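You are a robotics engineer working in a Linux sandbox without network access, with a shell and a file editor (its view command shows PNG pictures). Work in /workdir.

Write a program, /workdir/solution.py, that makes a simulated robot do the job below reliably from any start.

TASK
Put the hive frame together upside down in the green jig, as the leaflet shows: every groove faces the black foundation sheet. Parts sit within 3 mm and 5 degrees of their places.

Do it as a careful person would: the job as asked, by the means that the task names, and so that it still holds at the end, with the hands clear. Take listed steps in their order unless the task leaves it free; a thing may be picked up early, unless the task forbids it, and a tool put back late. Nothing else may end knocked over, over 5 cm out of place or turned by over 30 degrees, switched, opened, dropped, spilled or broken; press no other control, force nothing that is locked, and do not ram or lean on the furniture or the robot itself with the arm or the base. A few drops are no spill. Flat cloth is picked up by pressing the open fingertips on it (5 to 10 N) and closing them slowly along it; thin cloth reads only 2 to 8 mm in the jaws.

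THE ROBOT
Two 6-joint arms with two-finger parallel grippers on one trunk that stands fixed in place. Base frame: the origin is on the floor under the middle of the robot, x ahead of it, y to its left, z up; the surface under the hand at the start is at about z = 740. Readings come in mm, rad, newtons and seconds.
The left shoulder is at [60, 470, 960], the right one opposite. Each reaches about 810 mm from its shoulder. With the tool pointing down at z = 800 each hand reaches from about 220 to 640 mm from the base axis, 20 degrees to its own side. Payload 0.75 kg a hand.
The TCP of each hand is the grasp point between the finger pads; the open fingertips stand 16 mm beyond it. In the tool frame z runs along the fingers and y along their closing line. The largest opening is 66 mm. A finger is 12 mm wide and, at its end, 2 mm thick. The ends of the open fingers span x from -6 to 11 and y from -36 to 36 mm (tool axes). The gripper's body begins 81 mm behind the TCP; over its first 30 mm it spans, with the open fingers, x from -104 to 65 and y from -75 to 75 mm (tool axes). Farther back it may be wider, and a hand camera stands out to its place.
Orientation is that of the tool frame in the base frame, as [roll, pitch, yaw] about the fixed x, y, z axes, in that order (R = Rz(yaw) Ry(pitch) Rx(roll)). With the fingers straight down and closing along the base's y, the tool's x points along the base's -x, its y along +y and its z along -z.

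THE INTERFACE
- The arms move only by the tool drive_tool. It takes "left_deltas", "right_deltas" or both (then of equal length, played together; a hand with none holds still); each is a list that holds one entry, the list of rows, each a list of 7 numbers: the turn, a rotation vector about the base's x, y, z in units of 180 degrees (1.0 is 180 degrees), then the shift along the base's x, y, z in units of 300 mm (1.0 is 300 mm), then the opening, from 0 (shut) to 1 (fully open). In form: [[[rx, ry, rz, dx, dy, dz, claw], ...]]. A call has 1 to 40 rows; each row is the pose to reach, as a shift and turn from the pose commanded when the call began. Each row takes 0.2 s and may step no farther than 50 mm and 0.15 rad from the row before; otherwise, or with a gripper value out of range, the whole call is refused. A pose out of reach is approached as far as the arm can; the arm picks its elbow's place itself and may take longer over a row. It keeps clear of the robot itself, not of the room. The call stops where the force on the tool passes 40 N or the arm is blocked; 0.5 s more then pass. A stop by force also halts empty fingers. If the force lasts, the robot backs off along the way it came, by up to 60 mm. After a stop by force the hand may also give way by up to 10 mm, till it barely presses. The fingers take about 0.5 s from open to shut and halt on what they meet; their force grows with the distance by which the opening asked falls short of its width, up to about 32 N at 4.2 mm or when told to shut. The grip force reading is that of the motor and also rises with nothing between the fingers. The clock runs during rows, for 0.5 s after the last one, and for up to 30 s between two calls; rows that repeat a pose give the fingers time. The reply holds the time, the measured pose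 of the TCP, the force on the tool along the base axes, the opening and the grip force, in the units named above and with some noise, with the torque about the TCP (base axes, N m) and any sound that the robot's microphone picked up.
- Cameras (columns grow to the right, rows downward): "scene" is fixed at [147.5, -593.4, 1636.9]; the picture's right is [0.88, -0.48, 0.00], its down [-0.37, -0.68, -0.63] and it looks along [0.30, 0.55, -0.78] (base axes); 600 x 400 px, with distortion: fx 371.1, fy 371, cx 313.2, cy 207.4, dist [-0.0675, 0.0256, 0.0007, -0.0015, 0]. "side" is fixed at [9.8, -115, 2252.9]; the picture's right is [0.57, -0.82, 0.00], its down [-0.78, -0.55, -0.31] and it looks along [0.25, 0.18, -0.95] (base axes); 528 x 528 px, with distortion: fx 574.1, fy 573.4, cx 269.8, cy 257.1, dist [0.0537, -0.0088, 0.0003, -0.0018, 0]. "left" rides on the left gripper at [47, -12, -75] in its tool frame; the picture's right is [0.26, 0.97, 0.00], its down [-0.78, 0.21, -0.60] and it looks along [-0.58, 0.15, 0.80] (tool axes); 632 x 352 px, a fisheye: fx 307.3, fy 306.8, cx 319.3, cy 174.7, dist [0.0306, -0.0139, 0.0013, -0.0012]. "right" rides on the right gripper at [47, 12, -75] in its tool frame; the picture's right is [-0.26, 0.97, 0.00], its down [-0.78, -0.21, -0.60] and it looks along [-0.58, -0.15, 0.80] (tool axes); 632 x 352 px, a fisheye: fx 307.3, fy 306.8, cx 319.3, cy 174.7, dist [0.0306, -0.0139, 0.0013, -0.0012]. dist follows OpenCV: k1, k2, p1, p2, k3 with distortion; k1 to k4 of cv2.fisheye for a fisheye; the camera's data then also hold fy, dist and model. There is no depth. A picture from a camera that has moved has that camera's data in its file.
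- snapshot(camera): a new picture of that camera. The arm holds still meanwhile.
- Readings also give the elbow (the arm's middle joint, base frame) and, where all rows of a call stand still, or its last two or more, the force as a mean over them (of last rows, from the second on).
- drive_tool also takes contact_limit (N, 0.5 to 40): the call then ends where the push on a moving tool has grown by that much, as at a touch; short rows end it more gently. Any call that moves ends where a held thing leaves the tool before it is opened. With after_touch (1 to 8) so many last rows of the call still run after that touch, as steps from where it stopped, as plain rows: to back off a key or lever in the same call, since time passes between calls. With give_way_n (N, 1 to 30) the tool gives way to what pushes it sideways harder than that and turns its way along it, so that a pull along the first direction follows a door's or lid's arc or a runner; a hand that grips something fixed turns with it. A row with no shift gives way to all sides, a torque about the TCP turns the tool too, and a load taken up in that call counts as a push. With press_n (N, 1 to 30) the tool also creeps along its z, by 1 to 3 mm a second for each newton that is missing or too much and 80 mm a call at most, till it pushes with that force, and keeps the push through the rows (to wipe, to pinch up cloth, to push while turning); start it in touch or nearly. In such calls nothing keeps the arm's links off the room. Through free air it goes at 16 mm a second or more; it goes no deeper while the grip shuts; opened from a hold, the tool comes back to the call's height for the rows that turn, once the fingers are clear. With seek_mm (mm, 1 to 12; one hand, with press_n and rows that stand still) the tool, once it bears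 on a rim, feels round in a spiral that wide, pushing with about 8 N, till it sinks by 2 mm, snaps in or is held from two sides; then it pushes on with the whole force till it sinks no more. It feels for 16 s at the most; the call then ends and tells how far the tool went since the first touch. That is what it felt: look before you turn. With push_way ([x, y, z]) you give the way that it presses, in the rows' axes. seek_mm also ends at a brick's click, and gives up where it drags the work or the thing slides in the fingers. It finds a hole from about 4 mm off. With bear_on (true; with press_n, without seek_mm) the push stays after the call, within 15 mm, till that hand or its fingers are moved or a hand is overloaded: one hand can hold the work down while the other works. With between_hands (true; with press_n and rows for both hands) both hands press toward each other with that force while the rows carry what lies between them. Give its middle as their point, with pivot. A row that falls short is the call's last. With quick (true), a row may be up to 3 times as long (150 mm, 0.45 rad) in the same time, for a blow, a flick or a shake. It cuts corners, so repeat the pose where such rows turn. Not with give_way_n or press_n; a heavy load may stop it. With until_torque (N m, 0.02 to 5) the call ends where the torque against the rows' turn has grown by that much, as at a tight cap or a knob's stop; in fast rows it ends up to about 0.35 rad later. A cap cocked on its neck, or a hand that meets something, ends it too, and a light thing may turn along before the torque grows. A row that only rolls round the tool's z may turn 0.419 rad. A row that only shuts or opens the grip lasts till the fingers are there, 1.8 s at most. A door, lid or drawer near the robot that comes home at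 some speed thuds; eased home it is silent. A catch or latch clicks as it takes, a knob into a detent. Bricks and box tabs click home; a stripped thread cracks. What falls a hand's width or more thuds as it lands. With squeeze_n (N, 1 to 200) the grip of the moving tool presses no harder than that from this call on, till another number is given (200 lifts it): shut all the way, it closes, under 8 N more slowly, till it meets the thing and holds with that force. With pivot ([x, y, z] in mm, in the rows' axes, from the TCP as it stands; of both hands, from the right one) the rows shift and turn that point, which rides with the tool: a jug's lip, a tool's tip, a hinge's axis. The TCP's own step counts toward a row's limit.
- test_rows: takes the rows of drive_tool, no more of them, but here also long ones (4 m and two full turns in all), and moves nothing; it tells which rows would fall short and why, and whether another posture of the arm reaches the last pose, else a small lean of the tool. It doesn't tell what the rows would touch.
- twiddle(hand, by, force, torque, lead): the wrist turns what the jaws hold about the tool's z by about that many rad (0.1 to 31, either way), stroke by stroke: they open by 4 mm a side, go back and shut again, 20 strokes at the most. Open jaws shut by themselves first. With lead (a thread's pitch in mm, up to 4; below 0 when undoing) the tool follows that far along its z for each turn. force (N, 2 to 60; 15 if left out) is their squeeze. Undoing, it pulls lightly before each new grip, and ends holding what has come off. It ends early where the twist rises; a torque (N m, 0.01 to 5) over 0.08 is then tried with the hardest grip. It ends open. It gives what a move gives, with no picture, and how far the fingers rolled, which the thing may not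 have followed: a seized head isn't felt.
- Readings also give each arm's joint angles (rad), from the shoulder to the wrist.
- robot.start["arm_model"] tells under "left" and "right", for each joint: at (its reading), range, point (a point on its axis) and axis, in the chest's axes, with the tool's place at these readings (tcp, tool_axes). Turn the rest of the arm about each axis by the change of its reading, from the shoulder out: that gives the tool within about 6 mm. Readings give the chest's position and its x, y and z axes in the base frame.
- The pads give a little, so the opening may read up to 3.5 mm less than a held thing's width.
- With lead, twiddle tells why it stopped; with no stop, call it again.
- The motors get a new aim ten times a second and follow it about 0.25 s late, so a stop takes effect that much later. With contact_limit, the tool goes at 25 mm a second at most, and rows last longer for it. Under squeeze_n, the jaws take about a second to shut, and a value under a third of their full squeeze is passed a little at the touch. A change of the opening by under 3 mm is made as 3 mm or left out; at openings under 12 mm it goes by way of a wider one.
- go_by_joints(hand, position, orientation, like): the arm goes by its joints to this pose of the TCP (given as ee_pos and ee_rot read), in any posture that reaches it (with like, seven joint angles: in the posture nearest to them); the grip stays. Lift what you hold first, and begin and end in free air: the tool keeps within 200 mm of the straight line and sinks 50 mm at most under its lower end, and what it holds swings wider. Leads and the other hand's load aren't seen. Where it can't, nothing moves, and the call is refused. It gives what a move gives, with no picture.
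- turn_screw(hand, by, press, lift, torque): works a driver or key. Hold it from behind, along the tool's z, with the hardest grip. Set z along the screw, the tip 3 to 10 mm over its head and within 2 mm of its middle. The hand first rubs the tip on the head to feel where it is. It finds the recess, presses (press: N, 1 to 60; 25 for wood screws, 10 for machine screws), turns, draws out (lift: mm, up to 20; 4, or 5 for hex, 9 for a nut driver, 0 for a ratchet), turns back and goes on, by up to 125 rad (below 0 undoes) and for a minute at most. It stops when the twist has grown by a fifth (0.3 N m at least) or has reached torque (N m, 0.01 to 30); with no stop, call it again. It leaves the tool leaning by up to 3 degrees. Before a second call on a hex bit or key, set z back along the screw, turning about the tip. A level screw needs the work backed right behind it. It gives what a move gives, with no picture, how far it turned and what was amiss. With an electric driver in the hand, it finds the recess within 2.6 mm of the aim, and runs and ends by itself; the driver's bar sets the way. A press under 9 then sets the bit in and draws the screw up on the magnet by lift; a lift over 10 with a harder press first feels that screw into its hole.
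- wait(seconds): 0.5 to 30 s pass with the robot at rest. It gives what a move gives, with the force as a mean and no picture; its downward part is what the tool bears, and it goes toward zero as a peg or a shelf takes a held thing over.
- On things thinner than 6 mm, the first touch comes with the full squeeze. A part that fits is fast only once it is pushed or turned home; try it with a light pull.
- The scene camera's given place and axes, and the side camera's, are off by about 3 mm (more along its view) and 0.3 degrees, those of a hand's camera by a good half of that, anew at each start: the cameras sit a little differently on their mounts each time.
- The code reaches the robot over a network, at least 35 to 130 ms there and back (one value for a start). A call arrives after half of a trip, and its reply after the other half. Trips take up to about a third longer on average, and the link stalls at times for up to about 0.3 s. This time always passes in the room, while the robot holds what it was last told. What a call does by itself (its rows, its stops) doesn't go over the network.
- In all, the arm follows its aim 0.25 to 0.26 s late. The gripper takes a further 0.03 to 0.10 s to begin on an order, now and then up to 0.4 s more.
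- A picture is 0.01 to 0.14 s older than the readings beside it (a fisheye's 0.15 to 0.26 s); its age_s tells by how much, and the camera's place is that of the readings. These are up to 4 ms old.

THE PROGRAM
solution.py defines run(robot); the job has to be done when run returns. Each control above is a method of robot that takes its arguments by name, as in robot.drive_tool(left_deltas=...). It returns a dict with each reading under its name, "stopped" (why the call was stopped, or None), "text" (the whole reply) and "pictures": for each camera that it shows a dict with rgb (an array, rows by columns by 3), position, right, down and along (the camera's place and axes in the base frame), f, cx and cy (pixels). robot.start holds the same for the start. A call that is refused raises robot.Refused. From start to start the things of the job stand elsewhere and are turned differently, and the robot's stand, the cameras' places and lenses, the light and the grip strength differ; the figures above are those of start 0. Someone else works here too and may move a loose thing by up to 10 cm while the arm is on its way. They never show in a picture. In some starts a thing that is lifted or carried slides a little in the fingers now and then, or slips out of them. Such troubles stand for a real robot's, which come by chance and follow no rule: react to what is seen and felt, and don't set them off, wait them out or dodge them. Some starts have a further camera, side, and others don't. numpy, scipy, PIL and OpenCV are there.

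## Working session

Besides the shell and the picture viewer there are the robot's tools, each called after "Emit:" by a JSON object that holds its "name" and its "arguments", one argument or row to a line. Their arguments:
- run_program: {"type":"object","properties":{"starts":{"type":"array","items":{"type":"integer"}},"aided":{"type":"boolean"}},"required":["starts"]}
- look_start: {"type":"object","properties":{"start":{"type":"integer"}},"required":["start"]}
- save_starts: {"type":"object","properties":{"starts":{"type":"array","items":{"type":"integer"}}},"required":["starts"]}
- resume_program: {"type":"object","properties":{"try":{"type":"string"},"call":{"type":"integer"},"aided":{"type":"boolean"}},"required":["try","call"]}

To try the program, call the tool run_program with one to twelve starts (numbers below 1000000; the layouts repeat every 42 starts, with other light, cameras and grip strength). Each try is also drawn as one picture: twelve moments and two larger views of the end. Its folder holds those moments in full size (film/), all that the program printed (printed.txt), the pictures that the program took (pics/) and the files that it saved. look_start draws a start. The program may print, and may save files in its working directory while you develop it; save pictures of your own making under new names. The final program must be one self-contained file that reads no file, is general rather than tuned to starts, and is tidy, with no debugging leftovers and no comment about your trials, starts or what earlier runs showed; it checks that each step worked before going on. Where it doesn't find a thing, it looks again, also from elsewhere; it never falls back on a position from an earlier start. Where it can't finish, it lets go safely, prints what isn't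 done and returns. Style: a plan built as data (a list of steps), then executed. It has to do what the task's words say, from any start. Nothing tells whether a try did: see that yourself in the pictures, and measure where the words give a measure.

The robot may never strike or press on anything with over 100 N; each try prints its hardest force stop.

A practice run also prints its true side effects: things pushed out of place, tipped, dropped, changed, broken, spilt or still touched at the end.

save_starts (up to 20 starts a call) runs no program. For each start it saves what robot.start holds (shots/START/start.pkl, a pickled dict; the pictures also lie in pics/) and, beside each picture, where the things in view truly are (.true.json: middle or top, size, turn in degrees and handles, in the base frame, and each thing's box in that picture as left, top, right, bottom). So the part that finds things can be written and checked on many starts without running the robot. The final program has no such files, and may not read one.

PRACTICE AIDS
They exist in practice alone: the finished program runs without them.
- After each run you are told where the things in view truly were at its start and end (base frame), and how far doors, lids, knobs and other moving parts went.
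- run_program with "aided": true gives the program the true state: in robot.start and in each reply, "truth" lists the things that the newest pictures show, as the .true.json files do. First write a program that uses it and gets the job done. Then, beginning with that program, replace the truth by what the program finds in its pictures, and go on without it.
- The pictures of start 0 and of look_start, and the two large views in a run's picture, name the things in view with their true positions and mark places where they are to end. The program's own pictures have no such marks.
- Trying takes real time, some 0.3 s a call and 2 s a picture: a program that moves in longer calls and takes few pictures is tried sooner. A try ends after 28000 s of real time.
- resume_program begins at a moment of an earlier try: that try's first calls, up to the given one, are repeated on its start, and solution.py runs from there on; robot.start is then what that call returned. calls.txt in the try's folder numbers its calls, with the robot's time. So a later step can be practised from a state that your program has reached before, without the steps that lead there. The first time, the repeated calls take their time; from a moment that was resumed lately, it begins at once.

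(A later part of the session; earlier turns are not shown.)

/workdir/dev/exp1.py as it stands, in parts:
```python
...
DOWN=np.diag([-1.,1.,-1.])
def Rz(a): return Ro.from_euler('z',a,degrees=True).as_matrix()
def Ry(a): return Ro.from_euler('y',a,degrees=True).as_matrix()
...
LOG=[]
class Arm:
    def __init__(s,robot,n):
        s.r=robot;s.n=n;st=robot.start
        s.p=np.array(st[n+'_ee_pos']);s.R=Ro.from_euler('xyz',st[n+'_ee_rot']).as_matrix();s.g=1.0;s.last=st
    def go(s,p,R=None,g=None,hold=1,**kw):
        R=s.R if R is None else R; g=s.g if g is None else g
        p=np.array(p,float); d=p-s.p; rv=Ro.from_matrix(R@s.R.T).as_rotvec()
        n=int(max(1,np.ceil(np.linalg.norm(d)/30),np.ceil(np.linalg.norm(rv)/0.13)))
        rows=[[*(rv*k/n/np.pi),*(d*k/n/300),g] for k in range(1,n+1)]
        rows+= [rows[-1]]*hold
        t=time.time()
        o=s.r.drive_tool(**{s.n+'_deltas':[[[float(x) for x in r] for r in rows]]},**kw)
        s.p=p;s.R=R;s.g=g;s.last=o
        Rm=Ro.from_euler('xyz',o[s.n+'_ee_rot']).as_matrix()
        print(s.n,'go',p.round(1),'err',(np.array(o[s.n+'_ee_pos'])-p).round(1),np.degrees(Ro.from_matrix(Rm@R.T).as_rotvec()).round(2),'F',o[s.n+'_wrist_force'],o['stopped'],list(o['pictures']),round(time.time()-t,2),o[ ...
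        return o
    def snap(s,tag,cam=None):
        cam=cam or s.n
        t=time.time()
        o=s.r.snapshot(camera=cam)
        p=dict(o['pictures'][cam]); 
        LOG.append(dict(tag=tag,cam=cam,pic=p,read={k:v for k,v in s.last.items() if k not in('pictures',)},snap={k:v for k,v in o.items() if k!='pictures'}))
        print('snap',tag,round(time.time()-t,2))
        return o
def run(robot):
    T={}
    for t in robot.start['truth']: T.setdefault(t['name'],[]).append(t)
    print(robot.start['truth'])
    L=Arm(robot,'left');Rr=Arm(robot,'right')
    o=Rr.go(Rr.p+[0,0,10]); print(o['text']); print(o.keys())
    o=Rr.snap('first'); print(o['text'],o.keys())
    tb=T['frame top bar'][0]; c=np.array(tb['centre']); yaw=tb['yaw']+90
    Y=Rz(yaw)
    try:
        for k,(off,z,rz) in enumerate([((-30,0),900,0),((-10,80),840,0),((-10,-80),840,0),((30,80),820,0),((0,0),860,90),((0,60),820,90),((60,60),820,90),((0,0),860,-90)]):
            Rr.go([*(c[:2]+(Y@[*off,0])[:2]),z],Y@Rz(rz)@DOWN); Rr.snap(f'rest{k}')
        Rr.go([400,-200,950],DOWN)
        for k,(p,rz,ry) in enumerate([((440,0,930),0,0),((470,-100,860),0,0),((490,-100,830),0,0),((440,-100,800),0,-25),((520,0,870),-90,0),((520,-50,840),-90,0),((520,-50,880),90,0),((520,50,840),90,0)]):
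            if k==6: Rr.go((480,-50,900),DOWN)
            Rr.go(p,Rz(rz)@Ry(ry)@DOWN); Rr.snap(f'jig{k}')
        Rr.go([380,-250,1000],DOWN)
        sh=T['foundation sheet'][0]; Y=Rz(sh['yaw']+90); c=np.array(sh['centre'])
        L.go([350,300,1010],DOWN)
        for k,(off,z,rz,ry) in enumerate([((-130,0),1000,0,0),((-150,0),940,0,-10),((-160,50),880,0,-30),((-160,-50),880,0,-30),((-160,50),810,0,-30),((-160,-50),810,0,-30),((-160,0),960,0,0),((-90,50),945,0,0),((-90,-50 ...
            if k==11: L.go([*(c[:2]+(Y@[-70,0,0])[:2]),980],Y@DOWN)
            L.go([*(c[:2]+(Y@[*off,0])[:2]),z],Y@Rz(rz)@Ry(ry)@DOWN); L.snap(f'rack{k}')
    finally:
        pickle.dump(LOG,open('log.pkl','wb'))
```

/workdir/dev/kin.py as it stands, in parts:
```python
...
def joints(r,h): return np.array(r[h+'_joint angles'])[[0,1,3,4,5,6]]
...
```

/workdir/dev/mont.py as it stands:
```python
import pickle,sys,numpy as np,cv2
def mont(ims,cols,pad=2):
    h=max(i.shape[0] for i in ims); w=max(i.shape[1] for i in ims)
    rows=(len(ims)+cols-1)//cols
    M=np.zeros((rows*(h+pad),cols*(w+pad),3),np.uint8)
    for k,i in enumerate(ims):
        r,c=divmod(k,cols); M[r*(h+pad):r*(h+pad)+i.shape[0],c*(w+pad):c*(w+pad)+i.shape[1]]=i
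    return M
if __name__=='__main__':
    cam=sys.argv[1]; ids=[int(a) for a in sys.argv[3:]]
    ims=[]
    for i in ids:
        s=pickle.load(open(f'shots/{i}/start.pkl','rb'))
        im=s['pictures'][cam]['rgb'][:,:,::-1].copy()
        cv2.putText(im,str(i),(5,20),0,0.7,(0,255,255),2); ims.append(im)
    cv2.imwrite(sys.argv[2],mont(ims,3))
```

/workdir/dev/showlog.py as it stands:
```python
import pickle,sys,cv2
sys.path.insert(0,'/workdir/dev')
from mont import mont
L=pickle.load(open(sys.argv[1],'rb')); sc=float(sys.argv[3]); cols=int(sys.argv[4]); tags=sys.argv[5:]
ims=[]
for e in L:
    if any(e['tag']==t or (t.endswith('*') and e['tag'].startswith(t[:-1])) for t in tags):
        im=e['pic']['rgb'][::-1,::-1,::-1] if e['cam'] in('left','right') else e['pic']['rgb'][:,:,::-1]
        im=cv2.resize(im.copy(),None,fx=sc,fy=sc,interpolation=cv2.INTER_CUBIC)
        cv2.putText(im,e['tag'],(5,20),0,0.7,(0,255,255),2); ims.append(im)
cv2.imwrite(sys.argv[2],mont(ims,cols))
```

```bash
cd /workdir; python3 - <<'E'
src=open('dev/exp1.py').read().split('def run(robot)')[0]
src=src.replace("        print(s.n,'go'","        MOV.append(dict(h=s.n,p=p,R=R,g=g,n=n,hold=hold,read={k:v for k,v in o.items() if k!='pictures'}))\n        if s.v: print(s.n,'go'").replace("LOG=[]","LOG=[];MOV=[]").replace("s.g=1.0;","s.g=1.0;s.v=1;").replace("        print('snap',tag,round(time.time()-t,2))\n","").replace("snap={k","both=MOV[-1]['read'],snap={k")
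open('dev/expbase.py','w').write(src)
open('solution.py','w').write(src+'''
def frame(z,x):
    z=np.array(z,float);z/=np.linalg.norm(z);x=np.array(x,float);x-=z*(x@z);x/=np.linalg.norm(x);return np.array([x,np.cross(z,x),z]).T
def run(robot):
    L=Arm(robot,'left');R=Arm(robot,'right')
    try:
        R.go([330,-150,1000],DOWN);L.go([300,300,1000],DOWN);R.v=L.v=0
        R.go([250,-100,860],Ry(25)@DOWN);L.go([270,120,860],Ry(25)@DOWN)
        R.go([300,-100,830],Ry(15)@DOWN);L.go([300,120,830],Ry(15)@DOWN)
        for g in(1,.75,.5,.3,.15,0):
            for A in(L,R): A.go(A.p,g=g,hold=5);A.snap(f'open{g}{A.n}')
        R.v=L.v=1
        R.go([330,-150,1000],DOWN,g=1);L.go([330,200,1000],DOWN,g=1)
        H=frame([0,-1,0],[-1,0,0]);L.go([360,20,930],H,g=.6)
        R.go([350,-50,1120],DOWN);R.go([360,40,1140],frame([0,1,-.8],[0,1,1]))
        for a in(0,45,90,135,90,0,-45,-90,-135):
            L.go([360,20,930],H@Rz(a),hold=2);R.snap(f'grip{a}')
        R.go([360,30,1040],frame([0,1,-.8],[0,1,1]))
        for a in(-90,-45,0,45,90):
            L.go([360,20,900],H@Rz(a),hold=2);R.snap(f'near{a}')
        R.go([330,-150,1050],DOWN);L.go([330,200,1000],H);L.go([330,200,1000],DOWN)
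        rng=np.random.default_rng(0);R.v=L.v=0
        for A,p0,R0 in((R,[400,-200,900],DOWN),(R,[560,-70,940],frame([0,1,-.8],[0,1,1])),(L,[500,100,1000],frame([0,-1,-.3],[0,0,1]))):
            if A is L: R.go([330,-200,1050],DOWN)
            A.go(p0,R0)
            for k in range(40):
                sc=rng.choice([.5,1,2,5,10]);A.go(np.array(p0)+rng.normal(size=3)*sc,Ro.from_rotvec(rng.normal(size=3)*sc*.004).as_matrix()@R0,hold=int(rng.choice([0,2,5])))
                if k%8==0:
                    o=robot.wait(seconds=1);MOV.append(dict(h=A.n,p=A.p,R=A.R,g=A.g,n=0,hold=5,read={k:v for k,v in o.items() if k!='pictures'}))
    finally:
        pickle.dump(LOG,open('log.pkl','wb'));pickle.dump(MOV,open('mov.pkl','wb'))
''')
E
```

```text
(no output)
```

Emit:
{"name": "run_program", "arguments": {
  "starts": [0],
  "aided": true
}}

```text
start 0: the program ran to its end; ended at 285 s after 206 calls; force stops 0; side effects: none; picture: runs/006_start0/film.png
truly, at the start (base frame, mm): frame top bar middle [455.0, -320.0, 769.0], turned -102.0 degrees; frame end bar middle [540.0, 299.0, 829.0], turned -106.0 degrees; frame end bar middle [512.0, 203.0, 829.0], turned -106.0 degrees; foundation sheet middle [588.0, 233.0, 820.0], turned -106.0 degrees; frame bottom bar middle [513.0, -332.0, 765.0], turned -102.0 degrees; bar rest middle [484.0, -326.0, 750.0], turned -102.0 degrees
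truly, at the end (base frame, mm): frame top bar middle [455.0, -320.0, 769.0], turned -102.0 degrees; frame end bar middle [540.0, 299.0, 829.0], turned -106.0 degrees; frame end bar middle [512.0, 203.0, 829.0], turned -106.0 degrees; foundation sheet middle [588.0, 233.0, 820.0], turned -106.0 degrees; frame bottom bar middle [513.0, -332.0, 765.0], turned -102.0 degrees; frame parts rack middle [555.0, 243.0, 761.0], turned -106.0 degrees; bar rest middle [484.0, -326.0, 750.0], turned -102.0 degrees; hive frame leaflet middle [797.0, 43.0, 873.0], turned -83.0 degrees; queen cell cup middle [510.0, -595.0, 769.0], turned -90.0 degrees
0. 1000.] err [-1.3  4.9  0.1] [ 1.18  0.4  -0.03] F [-6.4, 4.9, -1.3] None [] 3.75 4.9
right go [ 330. -150. 1000.] err [-1.5  0.3 -6. ] [-0.72  1.09 -0.03] F [0.5, -0.2, -5.0] None [] 1.65 37.0
left go [ 330.  200. 1000.] err [-0.1  1.3 -7.8] [1.92 0.69 0.01] F [0.9, -1.6, -6.0] None [] 2.76 39.2
left go [360.  20. 930.] err [-1.8  4.1 -1.5] [1.95 0.93 0.71] F [-5.7, 4.3, 5.0] None [] 3.19 42.5
right go [ 350.  -50. 1120.] err [ -2.  -13.2 -15.2] [ 0.21 -0.11 -0.09] F [-4.2, -6.1, -2.0] None [] 2.12 44.4
right go [ 360.   40. 1140.] err [-12.7 -97.9 -35.9] [-37.63 -37.55  77.48] F [-3.8, -5.3, -1.8] None [] 0.93 45.4
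left go [360.  20. 930.] err [-1.3  3.6 -1. ] [1.67 0.87 0.71] F [-4.2, 3.5, 4.4] None [] 0.95 46.5
left go [360.  20. 930.] err [ 0.1  3.2 -2.1] [0.78 0.89 1.26] F [-3.4, 3.2, 4.8] None [] 2.14 48.9
left go [360.  20. 930.] err [-1.5  2.8 -2.4] [0.29 0.98 0.55] F [-4.7, 2.9, 4.4] None [] 2.31 51.3
left go [360.  20. 930.] err [-1.4  1.3 -1. ] [ 0.3  21.58 -0.32] F [-6.2, 4.7, 2.4] None [] 1.84 52.9
left go [360.  20. 930.] err [ 1.6  1.5 -1.1] [ 0.16 20.79  0.49] F [0.7, -1.3, 0.0] None [] 2.49 55.3
left go [360.  20. 930.] err [-0.4  1.4 -6.2] [ 1.6  21.61  0.55] F [-1.6, 1.5, -2.3] None [] 3.53 59.0
left go [360.  20. 930.] err [-1.4  1.5 -7.4] [ 2.06 21.37  0.21] F [-1.4, 0.2, -2.3] None [] 2.18 61.4
left go [360.  20. 930.] err [-0.6  1.6 -4.6] [ 1.71 21.35 -0.44] F [-4.5, 3.2, 1.1] None [] 2.17 63.8
left go [360.  20. 930.] err [-0.6  1.6 -2.3] [ 1.16 21.1  -0.68] F [-4.0, 3.2, 2.3] None [] 2.24 66.2
right go [ 360.   30. 1040.] err [-14.8 -96.2 -46.1] [-37.77 -36.17  77.98] F [11.8, 16.5, 2.6] None [] 1.65 67.8
left go [360.  20. 900.] err [-0.2  2.8 -1.4] [ 1.43 21.25 -0.33] F [-3.0, 2.8, 1.9] None [] 2.66 70.2
left go [360.  20. 900.] err [ 1.2  2.6 -1.5] [ 1.35 21.21  0.03] F [-0.9, 1.4, 1.3] None [] 2.3 72.6
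left go [360.  20. 900.] err [ 1.8  2.6 -2.4] [ 1.29 21.5   0.71] F [4.1, -2.9, -1.6] None [] 2.58 75.0
left go [360.  20. 900.] err [ 2.   1.8 -0.1] [ 0.55 21.4   0.86] F [1.1, -0.6, -0.2] None [] 2.14 77.4
left go [360.  20. 900.] err [1.4 1.7 1.2] [ 0.04 21.02  0.61] F [-0.9, 0.1, 4.4] None [] 2.12 79.8
right go [ 330. -150. 1050.] err [ -13.7 -100.4  -35.1] [-35.87 -35.98  78.11] F [3.4, 9.1, 0.5] None [] 3.45 83.5
left go [ 330.  200. 1000.] err [ 2.8 -0.7 -1. ] [ 1.07 21.61  0.76] F [7.4, -3.8, -5.8] None [] 3.46 86.8
left go [ 330.  200. 1000.] err [0.6 2.7 1.2] [ 0.9   0.05 20.49] F [-5.7, 7.1, -3.4] None [] 2.66 90.2
```

```bash
cd /workdir; python3 dev/showlog.py runs/006_start0/log.pkl view/a.png 1 3 open1right open0.5right open0.3right open0.15right open0right open0left grip0 grip45 grip90 near-90 near0 near90; python3 - <<'E'
import pickle
M=pickle.load(open('/workdir/runs/006_start0/mov.pkl','rb'))
for m in M:
    t=m['read']['text'].split('\n')
    x=[l for l in t if not any(l.startswith(k) for k in('t:','left_','right_','chest','right joints','left joints'))]
    if x: print(x)
print([(m['g'],m['read'][m['h']+'_opening'],m['read'][m['h']+'_finger_force']) for m in M[6:18]])
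E
```

```text
['right hand out of reach, approached as far as the arm can: row 6 (row 6: joint 5 at its end (1 is at the shoulder); short by 23.0 mm and 0.0 rad)']
['right hand out of reach, approached as far as the arm can: row 2 (row 2: joint 5 at its end (1 is at the shoulder); short by 9.0 mm and 0.122 rad)']
['left hand out of reach, approached as far as the arm can: row 5 (row 5: joint 6 at its end (1 is at the shoulder); short by 2.0 mm and 0.14 rad)']
['right hand out of reach, approached as far as the arm can: row 1 (row 1: the arm is stretched; short by 4.0 mm and 0.035 rad)']
[(1, 65.9, 0.0), (1, 65.9, 0.0), (0.75, 50.0, 0.1), (0.75, 50.0, 0.1), (0.5, 33.1, 0.0), (0.5, 33.1, 0.2), (0.3, 20.2, 0.0), (0.3, 20.2, 0.0), (0.15, 10.1, 0.1), (0.15, 10.1, 0.0), (0, 0.0, 24.8), (0, 0.0, 25.2)]
```

View /workdir/view/a.png

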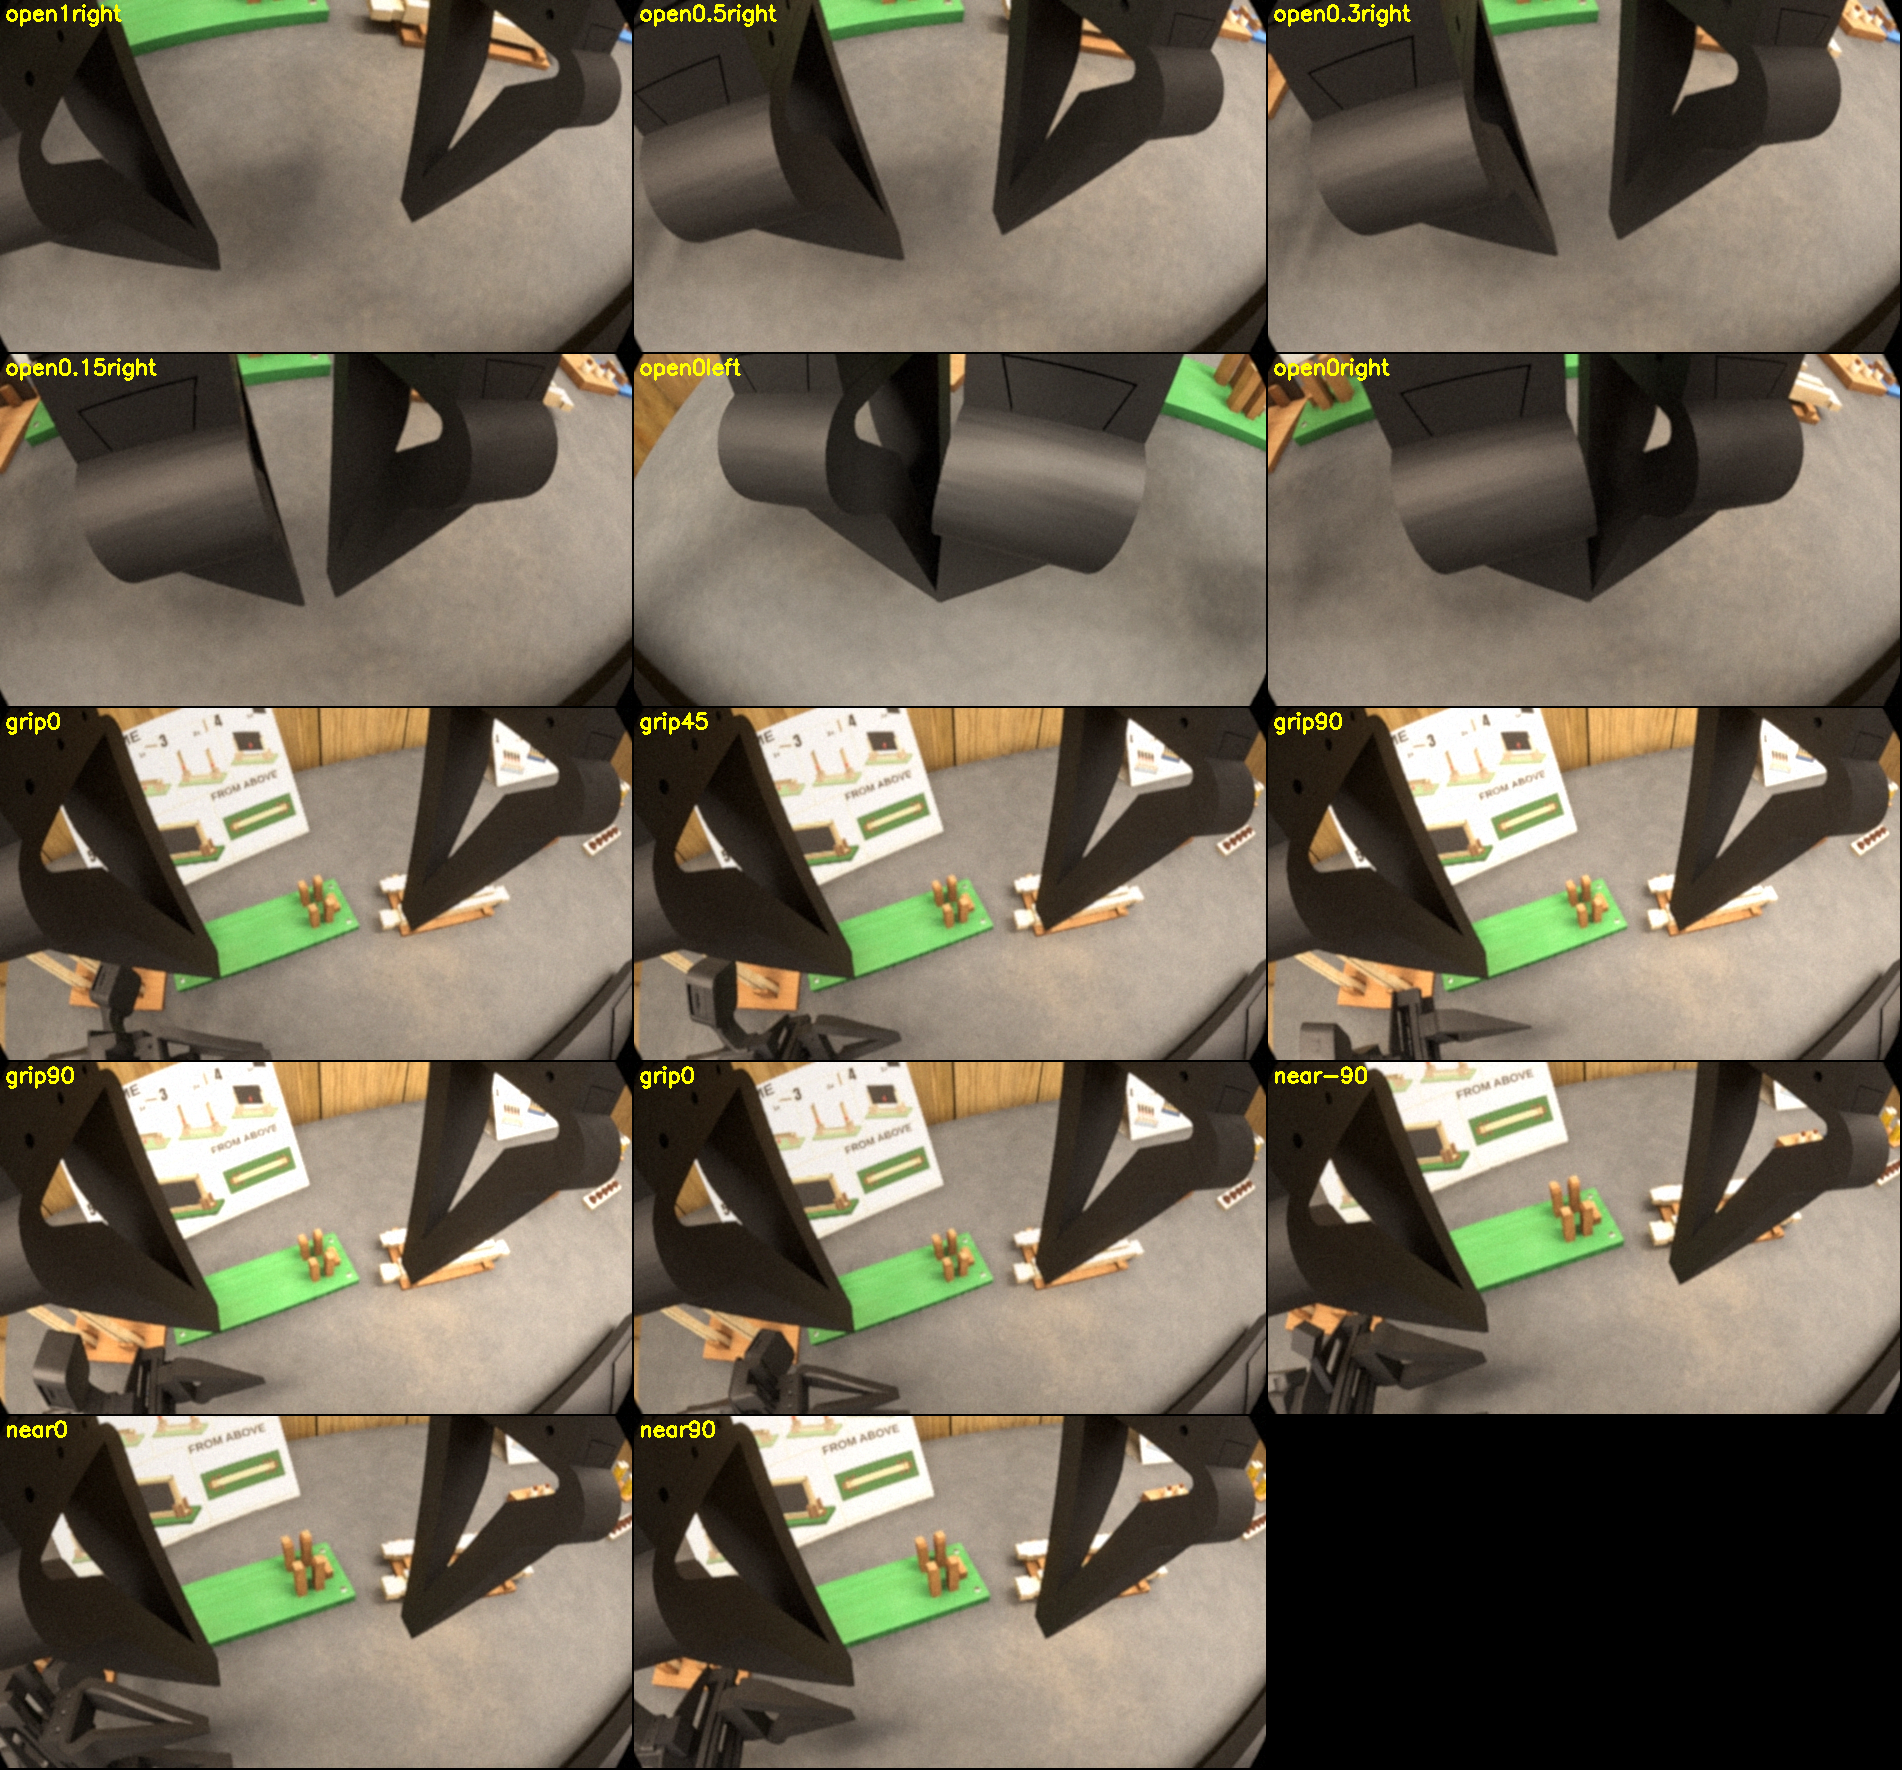

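```bash
cd /workdir; cat > dev/expbase.py <<'E'
import numpy as np, pickle, time, cv2
from scipy.spatial.transform import Rotation as Ro
def rot(v): return Ro.from_rotvec(v).as_matrix()
def Rz(a): return rot([0,0,np.radians(a)])
def Ry(a): return rot([0,np.radians(a),0])
def Rx(a): return rot([np.radians(a),0,0])
def pose(p=(0,0,0),R=np.eye(3)):
    T=np.eye(4);T[:3,:3]=R;T[:3,3]=p;return T
def inv(T): return pose(-T[:3,:3].T@T[:3,3],T[:3,:3].T)
def frame(z,x):
    z=np.array(z,float);z/=np.linalg.norm(z);x=np.array(x,float);x-=z*(x@z);x/=np.linalg.norm(x);return np.array([x,np.cross(z,x),z]).T
DOWN=np.diag([-1.,1.,-1.])
LIM=np.array([[-3.05,3.05],[-1.81,1.22],[.2,3.1],[-3.0,3.0],[.15,2.15],[-3.0,3.0]])
def fk(h,q):
    s=1 if h=='right' else -1
    R=rot([0,0,s*q[0]])@rot([0,q[1],0]);p=np.array([60,-470*s,960.])+R@[59.5,0,300];R=R@rot([0,q[2],0]);p=p+R@[0,0,300]
    R=R@rot([0,0,s*q[3]])@rot([0,q[4],0])@rot([0,0,s*q[5]]);return pose(p+R@[0,0,199.7],R)
def ik(h,T):
    s=1 if h=='right' else -1
    w=T[:3,3]-199.7*T[:3,2]-[60,-470*s,960];d=np.linalg.norm(w);L1=np.hypot(59.5,300);al=np.arctan2(59.5,300)
    if d>604: return None
    q1=np.arctan2(w[1],w[0]);e=np.arccos((d*d-L1*L1-300**2)/(600*L1));q2=np.arctan2(np.hypot(w[0],w[1]),w[2])-np.arctan2(300*np.sin(e),L1+300*np.cos(e))-al;q3=e+al
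    M=(rot([0,0,q1])@rot([0,q2+q3,0])).T@T[:3,:3]
    q=np.array([s*q1,q2,q3,s*np.arctan2(M[1,2],M[0,2]),np.arccos(M[2,2]),s*np.arctan2(M[2,1],-M[2,0])])
    return q if (q>LIM[:,0]).all() and (q<LIM[:,1]).all() else None
LOG=[];MOV=[]
class Arm:
    def __init__(s,robot,n):
        s.r=robot;s.n=n;st=robot.start;s.g=1.
        s.q=ik(n,pose(st[n+'_ee_pos'],DOWN));T=fk(n,s.q)
        s.rec(robot.go_by_joints(hand=n,position=T[:3,3].tolist(),orientation=Ro.from_matrix(T[:3,:3]).as_euler('xyz').tolist()),'sync')
    def rec(s,o,kind):
        MOV.append(dict(h=s.n,q=s.q.copy(),g=s.g,kind=kind,read={k:v for k,v in o.items() if k!='pictures'}))
        x=[l for l in o['text'].split('\n') if not any(l.startswith(k) for k in('t:','left_','right_','chest','right joints','left joints'))]
        if x or o['stopped']: print(s.n,kind,x,o['stopped'])
        return o
    def path(s,qs,g=None,kind='move',**kw):
        s.g=s.g if g is None else g
        for k in range(0,len(qs),40):
            T0=fk(s.n,s.q);rows=[]
            for q in qs[k:k+40]:
                T=fk(s.n,q);rows.append([float(x) for x in [*(Ro.from_matrix(T[:3,:3]@T0[:3,:3].T).as_rotvec()/np.pi),*((T-T0)[:3,3]/300),s.g]])
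            s.q=np.array(q);o=s.rec(s.r.drive_tool(**{s.n+'_deltas':[rows]},**kw),kind)
        return o
    def goq(s,q,g=None,hold=1,kind='move',step=35,**kw):
        Ts=[fk(s.n,s.q+(q-s.q)*t) for t in np.linspace(0,1,11)]
        n=max(max(np.linalg.norm((a-b)[:3,3])/step,Ro.from_matrix(a[:3,:3]@b[:3,:3].T).magnitude()/.13) for a,b in zip(Ts,Ts[1:]));n=max(1,int(np.ceil(n*10)))
        return s.path([s.q+(q-s.q)*k/n for k in range(1,n+1)]+[q]*hold,g,kind,**kw)
    def go(s,p,R,**kw):
        q=ik(s.n,pose(p,R));assert q is not None,(s.n,p,R);return s.goq(q,**kw)
    def snap(s,tag,cam=None):
        cam=cam or s.n;o=s.r.snapshot(camera=cam)
        LOG.append(dict(tag=tag,cam=cam,pic=dict(o['pictures'][cam]),read=MOV[-1]['read'],truth=o.get('truth')))
E
cat > dev/exp3.py <<'E'
def run(robot):
    try:
        L=Arm(robot,'left');R=Arm(robot,'right')
        R.go([330,-200,1050],DOWN);L.go([300,300,1020],DOWN)
        H=frame([0,-1,0],[0,0,1]);L.go([370,-40,900],H,g=.6)
        R.go([370,-110,1210],frame([0,1,-1.2],[0,1,1]))
        q=L.q.copy()
        for a in np.arange(-2.9,3,.725):
            q[5]=a;L.goq(q,hold=3);R.snap(f'grip{a:.1f}')
        R.go([370,-100,1060],frame([0,1,-1.2],[0,1,1]))
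        for a in np.arange(2.9,-3,-.725):
            q[5]=a;L.goq(q,hold=3);R.snap(f'near{a:.1f}')
        R.go([330,-200,1050],DOWN);L.go([370,100,1000],H);L.go([300,300,1020],DOWN)
        rng=np.random.default_rng(0)
        for A,p0,R0 in((R,[400,-200,900],DOWN),(R,[560,-70,940],frame([0,1,-.8],[0,1,1])),(L,[560,20,1020],frame([0,-1,-.3],[0,0,1]))):
            if A is L: R.go([330,-200,1050],DOWN)
            A.go(p0,R0);q0=A.q.copy()
            for k in range(40):
                sc=rng.choice([.003,.006,.012,.025]);hold=int(rng.choice([0,2,5]));A.goq(q0+rng.normal(size=6)*sc,hold=hold,kind=f'test{hold}')
                if k%8==0: A.rec(robot.wait(seconds=1),'wait')
    finally:
        pickle.dump(LOG,open('log.pkl','wb'));pickle.dump(MOV,open('mov.pkl','wb'))
E
cat dev/expbase.py dev/exp3.py > solution.py; cat > dev/dry.py <<'E'
import sys,pickle;sys.path.insert(0,'/workdir')
import solution
class Fake:
    start=pickle.load(open('/workdir/shots/0/start.pkl','rb'))
    def __getattr__(s,n): return lambda **k: s.start
import os;os.chdir('/tmp');solution.run(Fake());print('ok')
E
python3 dev/dry.py
```

```text
ok
```

Emit:
{"name": "run_program", "arguments": {
  "starts": [0],
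  "aided": true
}}

```text
start 0: the program ran to its end; ended at 272 s after 185 calls; force stops 0; side effects: none; picture: runs/007_start0/film.png
truly, at the start (base frame, mm): frame top bar middle [455.0, -320.0, 769.0], turned -102.0 degrees; frame end bar middle [540.0, 299.0, 829.0], turned -106.0 degrees; frame end bar middle [512.0, 203.0, 829.0], turned -106.0 degrees; foundation sheet middle [588.0, 233.0, 820.0], turned -106.0 degrees; frame bottom bar middle [513.0, -332.0, 765.0], turned -102.0 degrees; bar rest middle [484.0, -326.0, 750.0], turned -102.0 degrees
truly, at the end (base frame, mm): frame top bar middle [455.0, -320.0, 769.0], turned -102.0 degrees; frame end bar middle [540.0, 299.0, 829.0], turned -106.0 degrees; frame end bar middle [512.0, 203.0, 829.0], turned -106.0 degrees; foundation sheet middle [588.0, 233.0, 820.0], turned -106.0 degrees; frame bottom bar middle [513.0, -332.0, 765.0], turned -102.0 degrees; hive frame leaflet middle [797.0, 43.0, 873.0], turned -83.0 degrees; frame parts rack middle [555.0, 243.0, 761.0], turned -106.0 degrees; bar rest middle [484.0, -326.0, 750.0], turned -102.0 degrees
```

```bash
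cd /workdir; python3 dev/showlog.py runs/007_start0/log.pkl view/a.png 1 3 grip-2.9 grip-1.4 grip0.0 grip-0.0 grip1.5 near2.9 near1.4 near0.7 near-0.0 near0.0 near-1.5; cat > dev/f1.py <<'E'
import sys;sys.path.insert(0,'dev')
from expbase import *
from kin import joints,readpose
np.set_printoptions(precision=1,suppress=True,linewidth=200)
M=pickle.load(open('runs/007_start0/mov.pkl','rb'))
def jac(h,q):
    T=fk(h,q);return np.array([np.r_[Ro.from_matrix((T2:=fk(h,q+d))[:3,:3]@T[:3,:3].T).as_rotvec(),(T2-T)[:3,3]/1000]*1e5 for d in np.eye(6)*1e-5]).T
prev={}
for i,m in enumerate(M):
    h=m['h'];r=m['read'];q=joints(r,h);tau=jac(h,q).T@np.r_[r[h+'_moment'],r[h+'_wrist_force']]
    if h in prev and (i<8 or 28<i<50 or 80<i<92): print(i,h[0],m['kind'],'dcmd',(m['q']-prev[h][0])*1000,'dq',(q-prev[h][1])*1000,'err',(m['q']-q)*1000,'tau',np.round(tau*10))
    prev[h]=(m['q'],q)
E
python3 dev/f1.py
```

```text
2 r move dcmd [-142.5 -293.1  262.1    0.    31.  -142.5] dq [-140. -277.  263.    0.   23. -133.] err [ -3.6 -27.8  -0.8   0.    4.2  -3.6] tau [  1.   1. -32.   1. -26.   0.]
3 l move dcmd [1385.3 -232.7  176.8    0.    55.9 1385.3] dq [1377. -230.  176.    0.   47. 1377.] err [  7.3 -20.4  -1.4  -0.    4.4   7.3] tau [ -2.   3. -26.  -2. -21.  -0.]
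4 l move dcmd [ 169.6  971.9 -229.9 2234.4 -303.1 -102. ] dq [ 171.  960. -220. 2229. -295.  -96.] err [  5.9  -8.5 -11.3   5.4  -3.7   1.3] tau [  9. -26.   4.  -5.  17.   0.]
5 r move dcmd [-142.6  103.2 -526.7  538.7  -31.8 1529.2] dq [-143.   77. -504.  534.  -30. 1520.] err [ -3.2  -1.6 -23.5   4.7   2.4   5.6] tau [10. 13. 36. -5. 28. -0.]
6 l move dcmd [    0.      0.      0.      0.      0.  -3414.3] dq [    4.     3.    -5.    -2.    -7. -3405.] err [  1.9 -11.5  -6.3   7.4   3.3  -8. ] tau [  7. -11.   7.  -4.   9.   1.]
7 l move dcmd [  0.   0.   0.   0.   0. 725.] dq [  0.   2.   0.   5.   0. 710.] err [  1.9 -13.5  -6.3   2.4   3.3   7. ] tau [ 3. -9. -6.  0.  3. -0.]
29 r test2 dcmd [ -3.3  16.    2.6 -13.4   9.   32.6] dq [ -7.  17.   7. -14.   0.  26.] err [ 2.8 -7.4  1.4  2.6  0.2  3.7] tau [  1. -13.  -5.   2.   0.   0.]
30 r wait dcmd [0. 0. 0. 0. 0. 0.] dq [0. 0. 0. 0. 0. 0.] err [ 2.8 -7.4  1.4  2.6  0.2  3.7] tau [-3. -8. -1. -1.  1. -0.]
31 r test5 dcmd [-14.3 -47.6 -18.2  14.4 -67.2 -38.1] dq [ -9. -24.  -6.  11. -61. -35.] err [ -2.4 -31.  -10.8   6.   -6.    0.7] tau [ 2. 23.  5.  0. -4. -0.]
32 r test5 dcmd [-0.7 18.   7.7  9.3 84.2  2.3] dq [-2. -2.  0. 14. 72.  0.] err [ -1.2 -11.   -3.1   1.3   6.2   2.9] tau [ 0. -6. -6. -1. -4. -0.]
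33 r test0 dcmd [ 16.3  14.7  10.6 -10.  -28.3   0.4] dq [  9.   9.   6.  -2. -16.   0.] err [ 6.1 -5.3  1.5 -6.7 -6.1  3.4] tau [  1. -16. -14.   1.  -1.   0.]
34 r test5 dcmd [ 3.3 -7.1 -4.  -1.2  5.5  4.1] dq [ 7.  0.  0. -5.  2.  5.] err [  2.5 -12.4  -2.4  -3.   -2.6   2.4] tau [-1.  0. 13.  1.  7.  0.]
35 r test0 dcmd [ -5.2   5.3   6.    9.9 -10.8   7.8] dq [  0.   0.   5.   5. -11.  11.] err [-2.8 -7.2 -1.5  2.  -2.4 -0.8] tau [  2. -15. -17.  -0.  -3.  -0.]
36 r test2 dcmd [13.3  4.  -8.5  8.5 31.1 12.5] dq [ 9.  3.  0. 12. 25.  5.] err [  1.5  -6.2 -10.   -1.5   3.7   6.8] tau [ 0. -1. 15. -1.  9. -1.]
37 r test5 dcmd [ -7.2 -10.4   3.7 -13.6 -31.3 -19.2] dq [  0.   0.  -2. -16. -18.  -7.] err [ -5.7 -16.6  -4.2   0.9  -9.6  -5.5] tau [ 4.  5. 13.  3.  9.  0.]
38 r test2 dcmd [ 15.3 -22.4 -16.5 -14.8 -21.5  41.1] dq [ 12.  -3. -14. -13. -21.  38.] err [ -2.5 -36.   -6.7  -0.9 -10.1  -2.4] tau [-1. 25. 10.  1. -3.  0.]
39 r wait dcmd [0. 0. 0. 0. 0. 0.] dq [ 0.  0. -2.  0.  0.  0.] err [ -2.5 -36.   -4.7  -0.9 -10.1  -2.4] tau [ 0. 24. 10.  1. -2.  0.]
40 r test2 dcmd [-13.5  26.5  35.5  26.8  36.8 -69.9] dq [ -9.   0.  34.  22.  19. -63.] err [-6.9 -9.5 -3.2  3.8  7.8 -9.3] tau [  0. -14. -18.  -0.  -8.  -0.]
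41 r test2 dcmd [  4.3  15.2 -26.4   6.  -23.4  18.5] dq [  0.  14. -18.   5.  -8.  13.] err [ -2.7  -8.3 -11.6   4.9  -7.7  -3.8] tau [-6.  8. 33. -4. 21. -1.]
42 r test2 dcmd [ -8.1  -6.    8.  -23.8  14.7   4.7] dq [ -7.   0.   0. -17.   7.  -2.] err [ -3.7 -14.4  -3.6  -1.9   0.    2.9] tau [ -0.  -2. -10.   1.  -8.   0.]
43 r test5 dcmd [ 7.4  1.  15.  -7.2 21.4 -0.2] dq [ 4.  0. 16. -7. 17.  5.] err [ -0.3 -13.4  -4.7  -2.1   4.4  -2.3] tau [ -7.  -5. -17.  -3. -11.   0.]
44 r test5 dcmd [ -8.9  -9.2 -14.8  12.1 -19.8   1.7] dq [ -5.   0.  -4.  10. -14.  -3.] err [ -4.2 -22.6 -15.4   0.1  -1.4   2.4] tau [ 2. 16.  6.  1. -1.  0.]
45 r test2 dcmd [-2.9  3.7  2.2 -3.6 -3.7  4.4] dq [-4.  0. -1. -1. -9.  1.] err [ -3.1 -18.9 -12.2  -2.5   3.9   5.8] tau [ 2.  6. -8.  2. -6.  0.]
46 r test5 dcmd [ 2.1  0.4 -9.7  1.7  1.5 -2.3] dq [  0.   0. -11.   0.   6.   0.] err [ -1.  -18.5 -10.9  -0.8  -0.6   3.5] tau [ 2. 18. 28.  1. 10.  0.]
47 r test5 dcmd [2.7 0.2 4.5 3.1 3.9 2.2] dq [ 0. -2.  0.  0.  0.  6.] err [  1.8 -16.3  -6.5   2.3   3.3  -0.3] tau [ -1.  -2. -11.   0.  -8.  -0.]
48 r wait dcmd [0. 0. 0. 0. 0. 0.] dq [0. 0. 0. 0. 0. 0.] err [  1.8 -16.3  -6.5   2.3   3.3  -0.3] tau [ 1. -0. -5.  1. -4. -0.]
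49 r test2 dcmd [ 1.8  0.4  2.5 -8.5 -2.6 -4.8] dq [ 0.  0.  0.  0.  0. -7.] err [  3.5 -15.8  -4.   -6.3   0.8   1.8] tau [  1.  -4. -14.   1.  -8.   0.]
81 r test2 dcmd [  0.4  -9.8   1.4   0.  -10.7  15.4] dq [ 0.  0.  0. -2. -3. 10.] err [  1.2 -21.2  -3.    3.2  -3.6   5.3] tau [-11.  -7. -17.   2. -13.  -1.]
82 r test2 dcmd [-4.4  5.7  4.6  5.2 -2.8 -3.2] dq [0. 0. 0. 0. 0. 4.] err [ -3.2 -15.5   1.6   8.4  -6.4  -1.9] tau [12. -3. 10.  1. 14.  0.]
83 r test5 dcmd [ -0.2   2.6 -21.    8.1  -4.    5.4] dq [ -2.   1. -16.  11.  -5.   5.] err [ -1.4 -13.8  -3.4   5.5  -5.4  -1.5] tau [17. -7. 15. -2. 20. -0.]
84 r test5 dcmd [  5.4 -10.   25.3 -18.   -3.5  -2.9] dq [  0.  -1.  20. -14.  -6.  -7.] err [  4.  -22.8   1.8   1.5  -2.9   2.6] tau [-22. -10. -22.   3. -18.   0.]
85 r wait dcmd [0. 0. 0. 0. 0. 0.] dq [ 0.  0.  1.  0. -1.  0.] err [  4.  -22.8   0.8   1.5  -1.9   2.6] tau [-13. -10. -21.   5. -16.   1.]
86 r test5 dcmd [  1.4   3.5 -24.2   7.9   6.   18.9] dq [ 0.  0. -7.  5.  3. 16.] err [  5.4 -19.4 -16.4   4.5   1.1   5.5] tau [ 2.  9.  9. -4.  5. -1.]
87 r test5 dcmd [-12.5  15.1  14.7  -3.    9.1 -20.6] dq [ -3.   3.   0.   0.   5. -14.] err [-4.1 -7.2 -1.7  1.5  5.2 -1.1] tau [  1. -19. -11.   5.  -3.   1.]
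88 r test0 dcmd [ 9.8 -9.6  5.4  1.2 -2.9  3.1] dq [ 5.  0. 12.  0. -1. -4.] err [  0.8 -16.8  -8.3   2.6   3.4   6. ] tau [-15. -12. -25.   4. -19.   0.]
89 r test2 dcmd [ -5.6  -8.3  -2.2   0.2 -10.6   2. ] dq [ 0.  0.  0.  0. -9.  2.] err [ -4.8 -25.2 -10.5   2.9   1.8   6.1] tau [-14.   7. -14.   0. -17.  -0.]
90 r test2 dcmd [ 0.2 14.6 15.7 -9.2 -2.7  6.4] dq [ 0.  0.  4. -5. -2. 10.] err [ -4.6 -10.6   1.1  -1.4   1.1   2.5] tau [ -6. -17. -13.   4.  -5.   0.]
91 r test5 dcmd [  5.4  -5.3 -19.7   8.7   4.6 -10.9] dq [ 0.  0.  0.  2.  0. -8.] err [  0.8 -15.9 -18.6   5.3   5.8  -0.4] tau [16.  8. 23. -4. 20. -0.]
```

View /workdir/view/a.png

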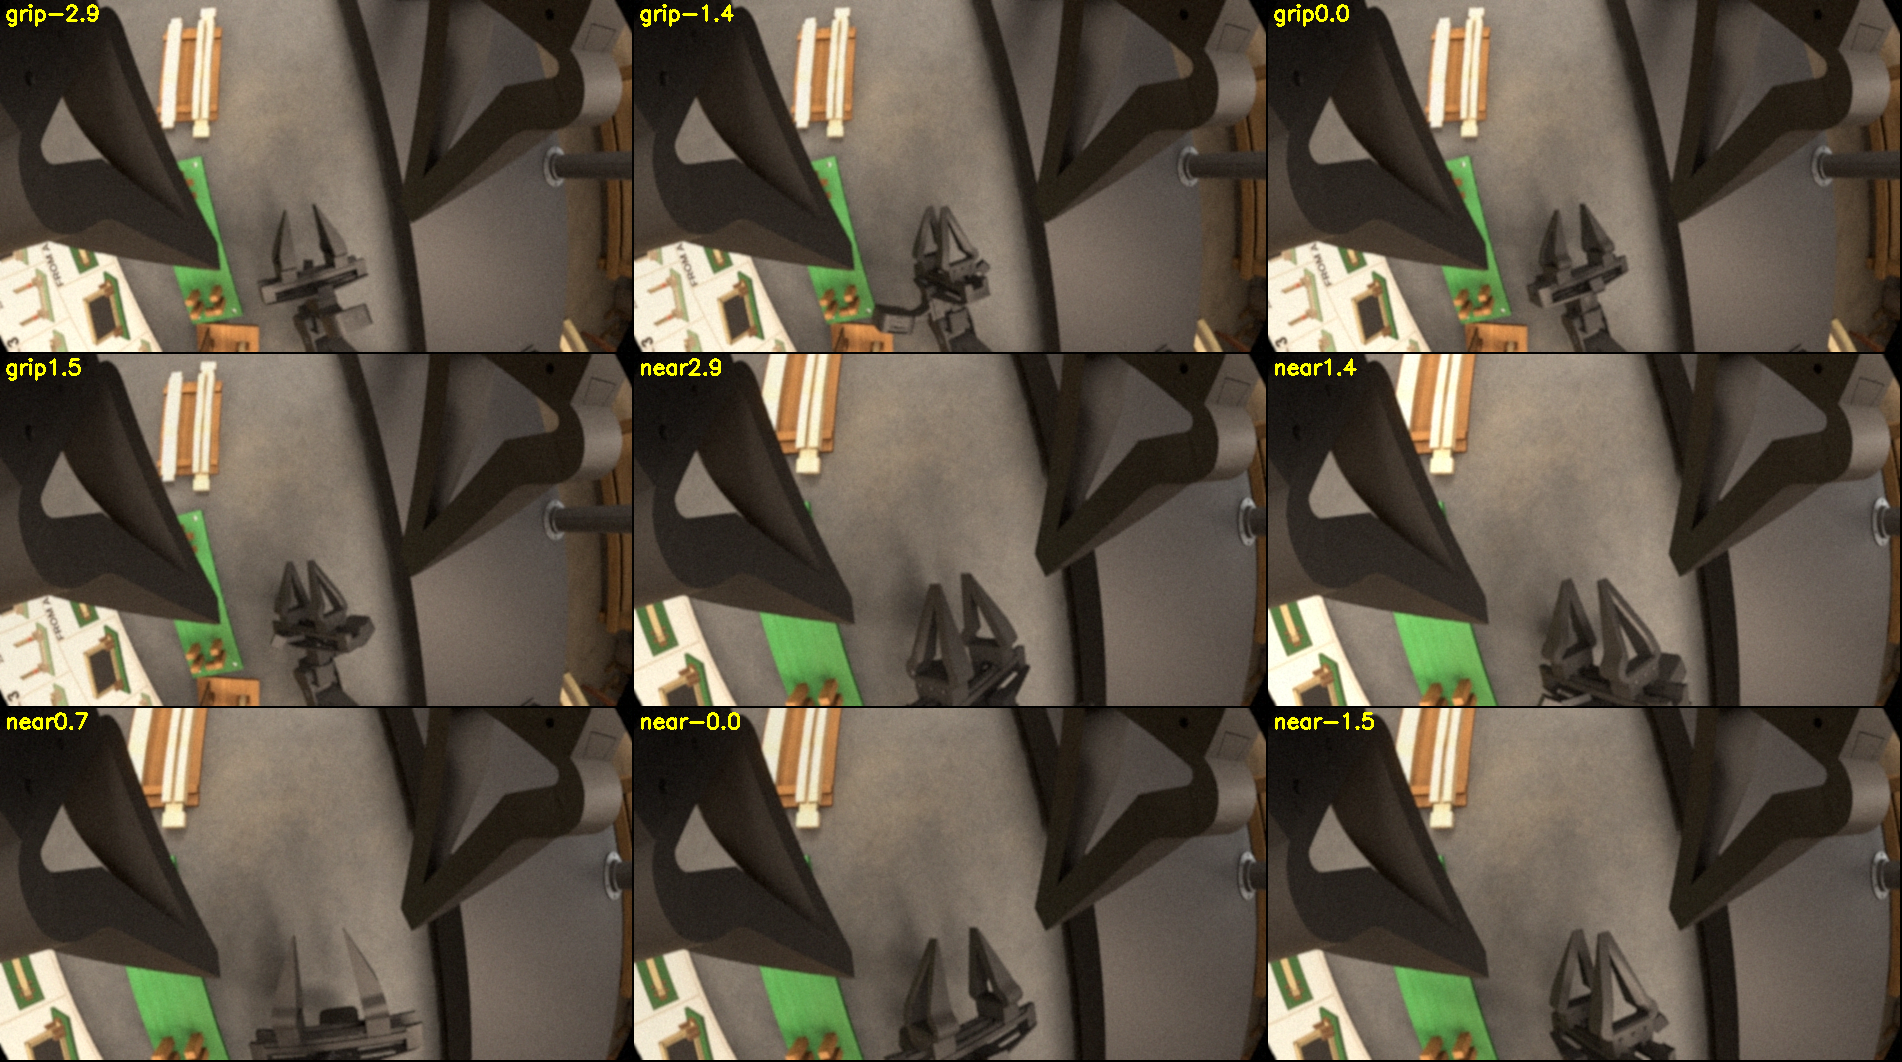

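```bash
cd /workdir; cat > dev/f2.py <<'E'
import sys;sys.path.insert(0,'dev')
from expbase import *
from kin import joints,readpose
from mont import mont
M=pickle.load(open('runs/007_start0/mov.pkl','rb'))
prev={};D=[];grp=0
for i,m in enumerate(M):
    h=m['h'];q=joints(m['read'],h)
    if m['kind']=='move': grp=i
    if h in prev and m['kind'].startswith('test'): D.append((grp,int(m['kind'][4:]),(m['q']-prev[h][1])*1000,(q-prev[h][1])*1000))
    prev[h]=(m['q'],q)
G=sorted(set(d[0] for d in D));ims=[]
for g in G:
    for j in range(6):
        im=np.full((300,300,3),255,np.uint8);cv2.line(im,(150,0),(150,300),(200,)*3);cv2.line(im,(0,150),(300,150),(200,)*3)
        for y in(-20,-10,10,20): cv2.line(im,(0,150-5*y),(300,150-5*y),(235,)*3)
        for d in D:
            if d[0]==g: cv2.circle(im,(int(150+3*d[2][j]),int(150-5*(d[2][j]-d[3][j]))),2,{0:(0,0,255),2:(0,150,0),5:(255,0,0)}[d[1]],-1)
        ims.append(im)
cv2.imwrite('view/a.png',mont(ims,6))
E
python3 dev/f2.py
```

```text
(no output)
```

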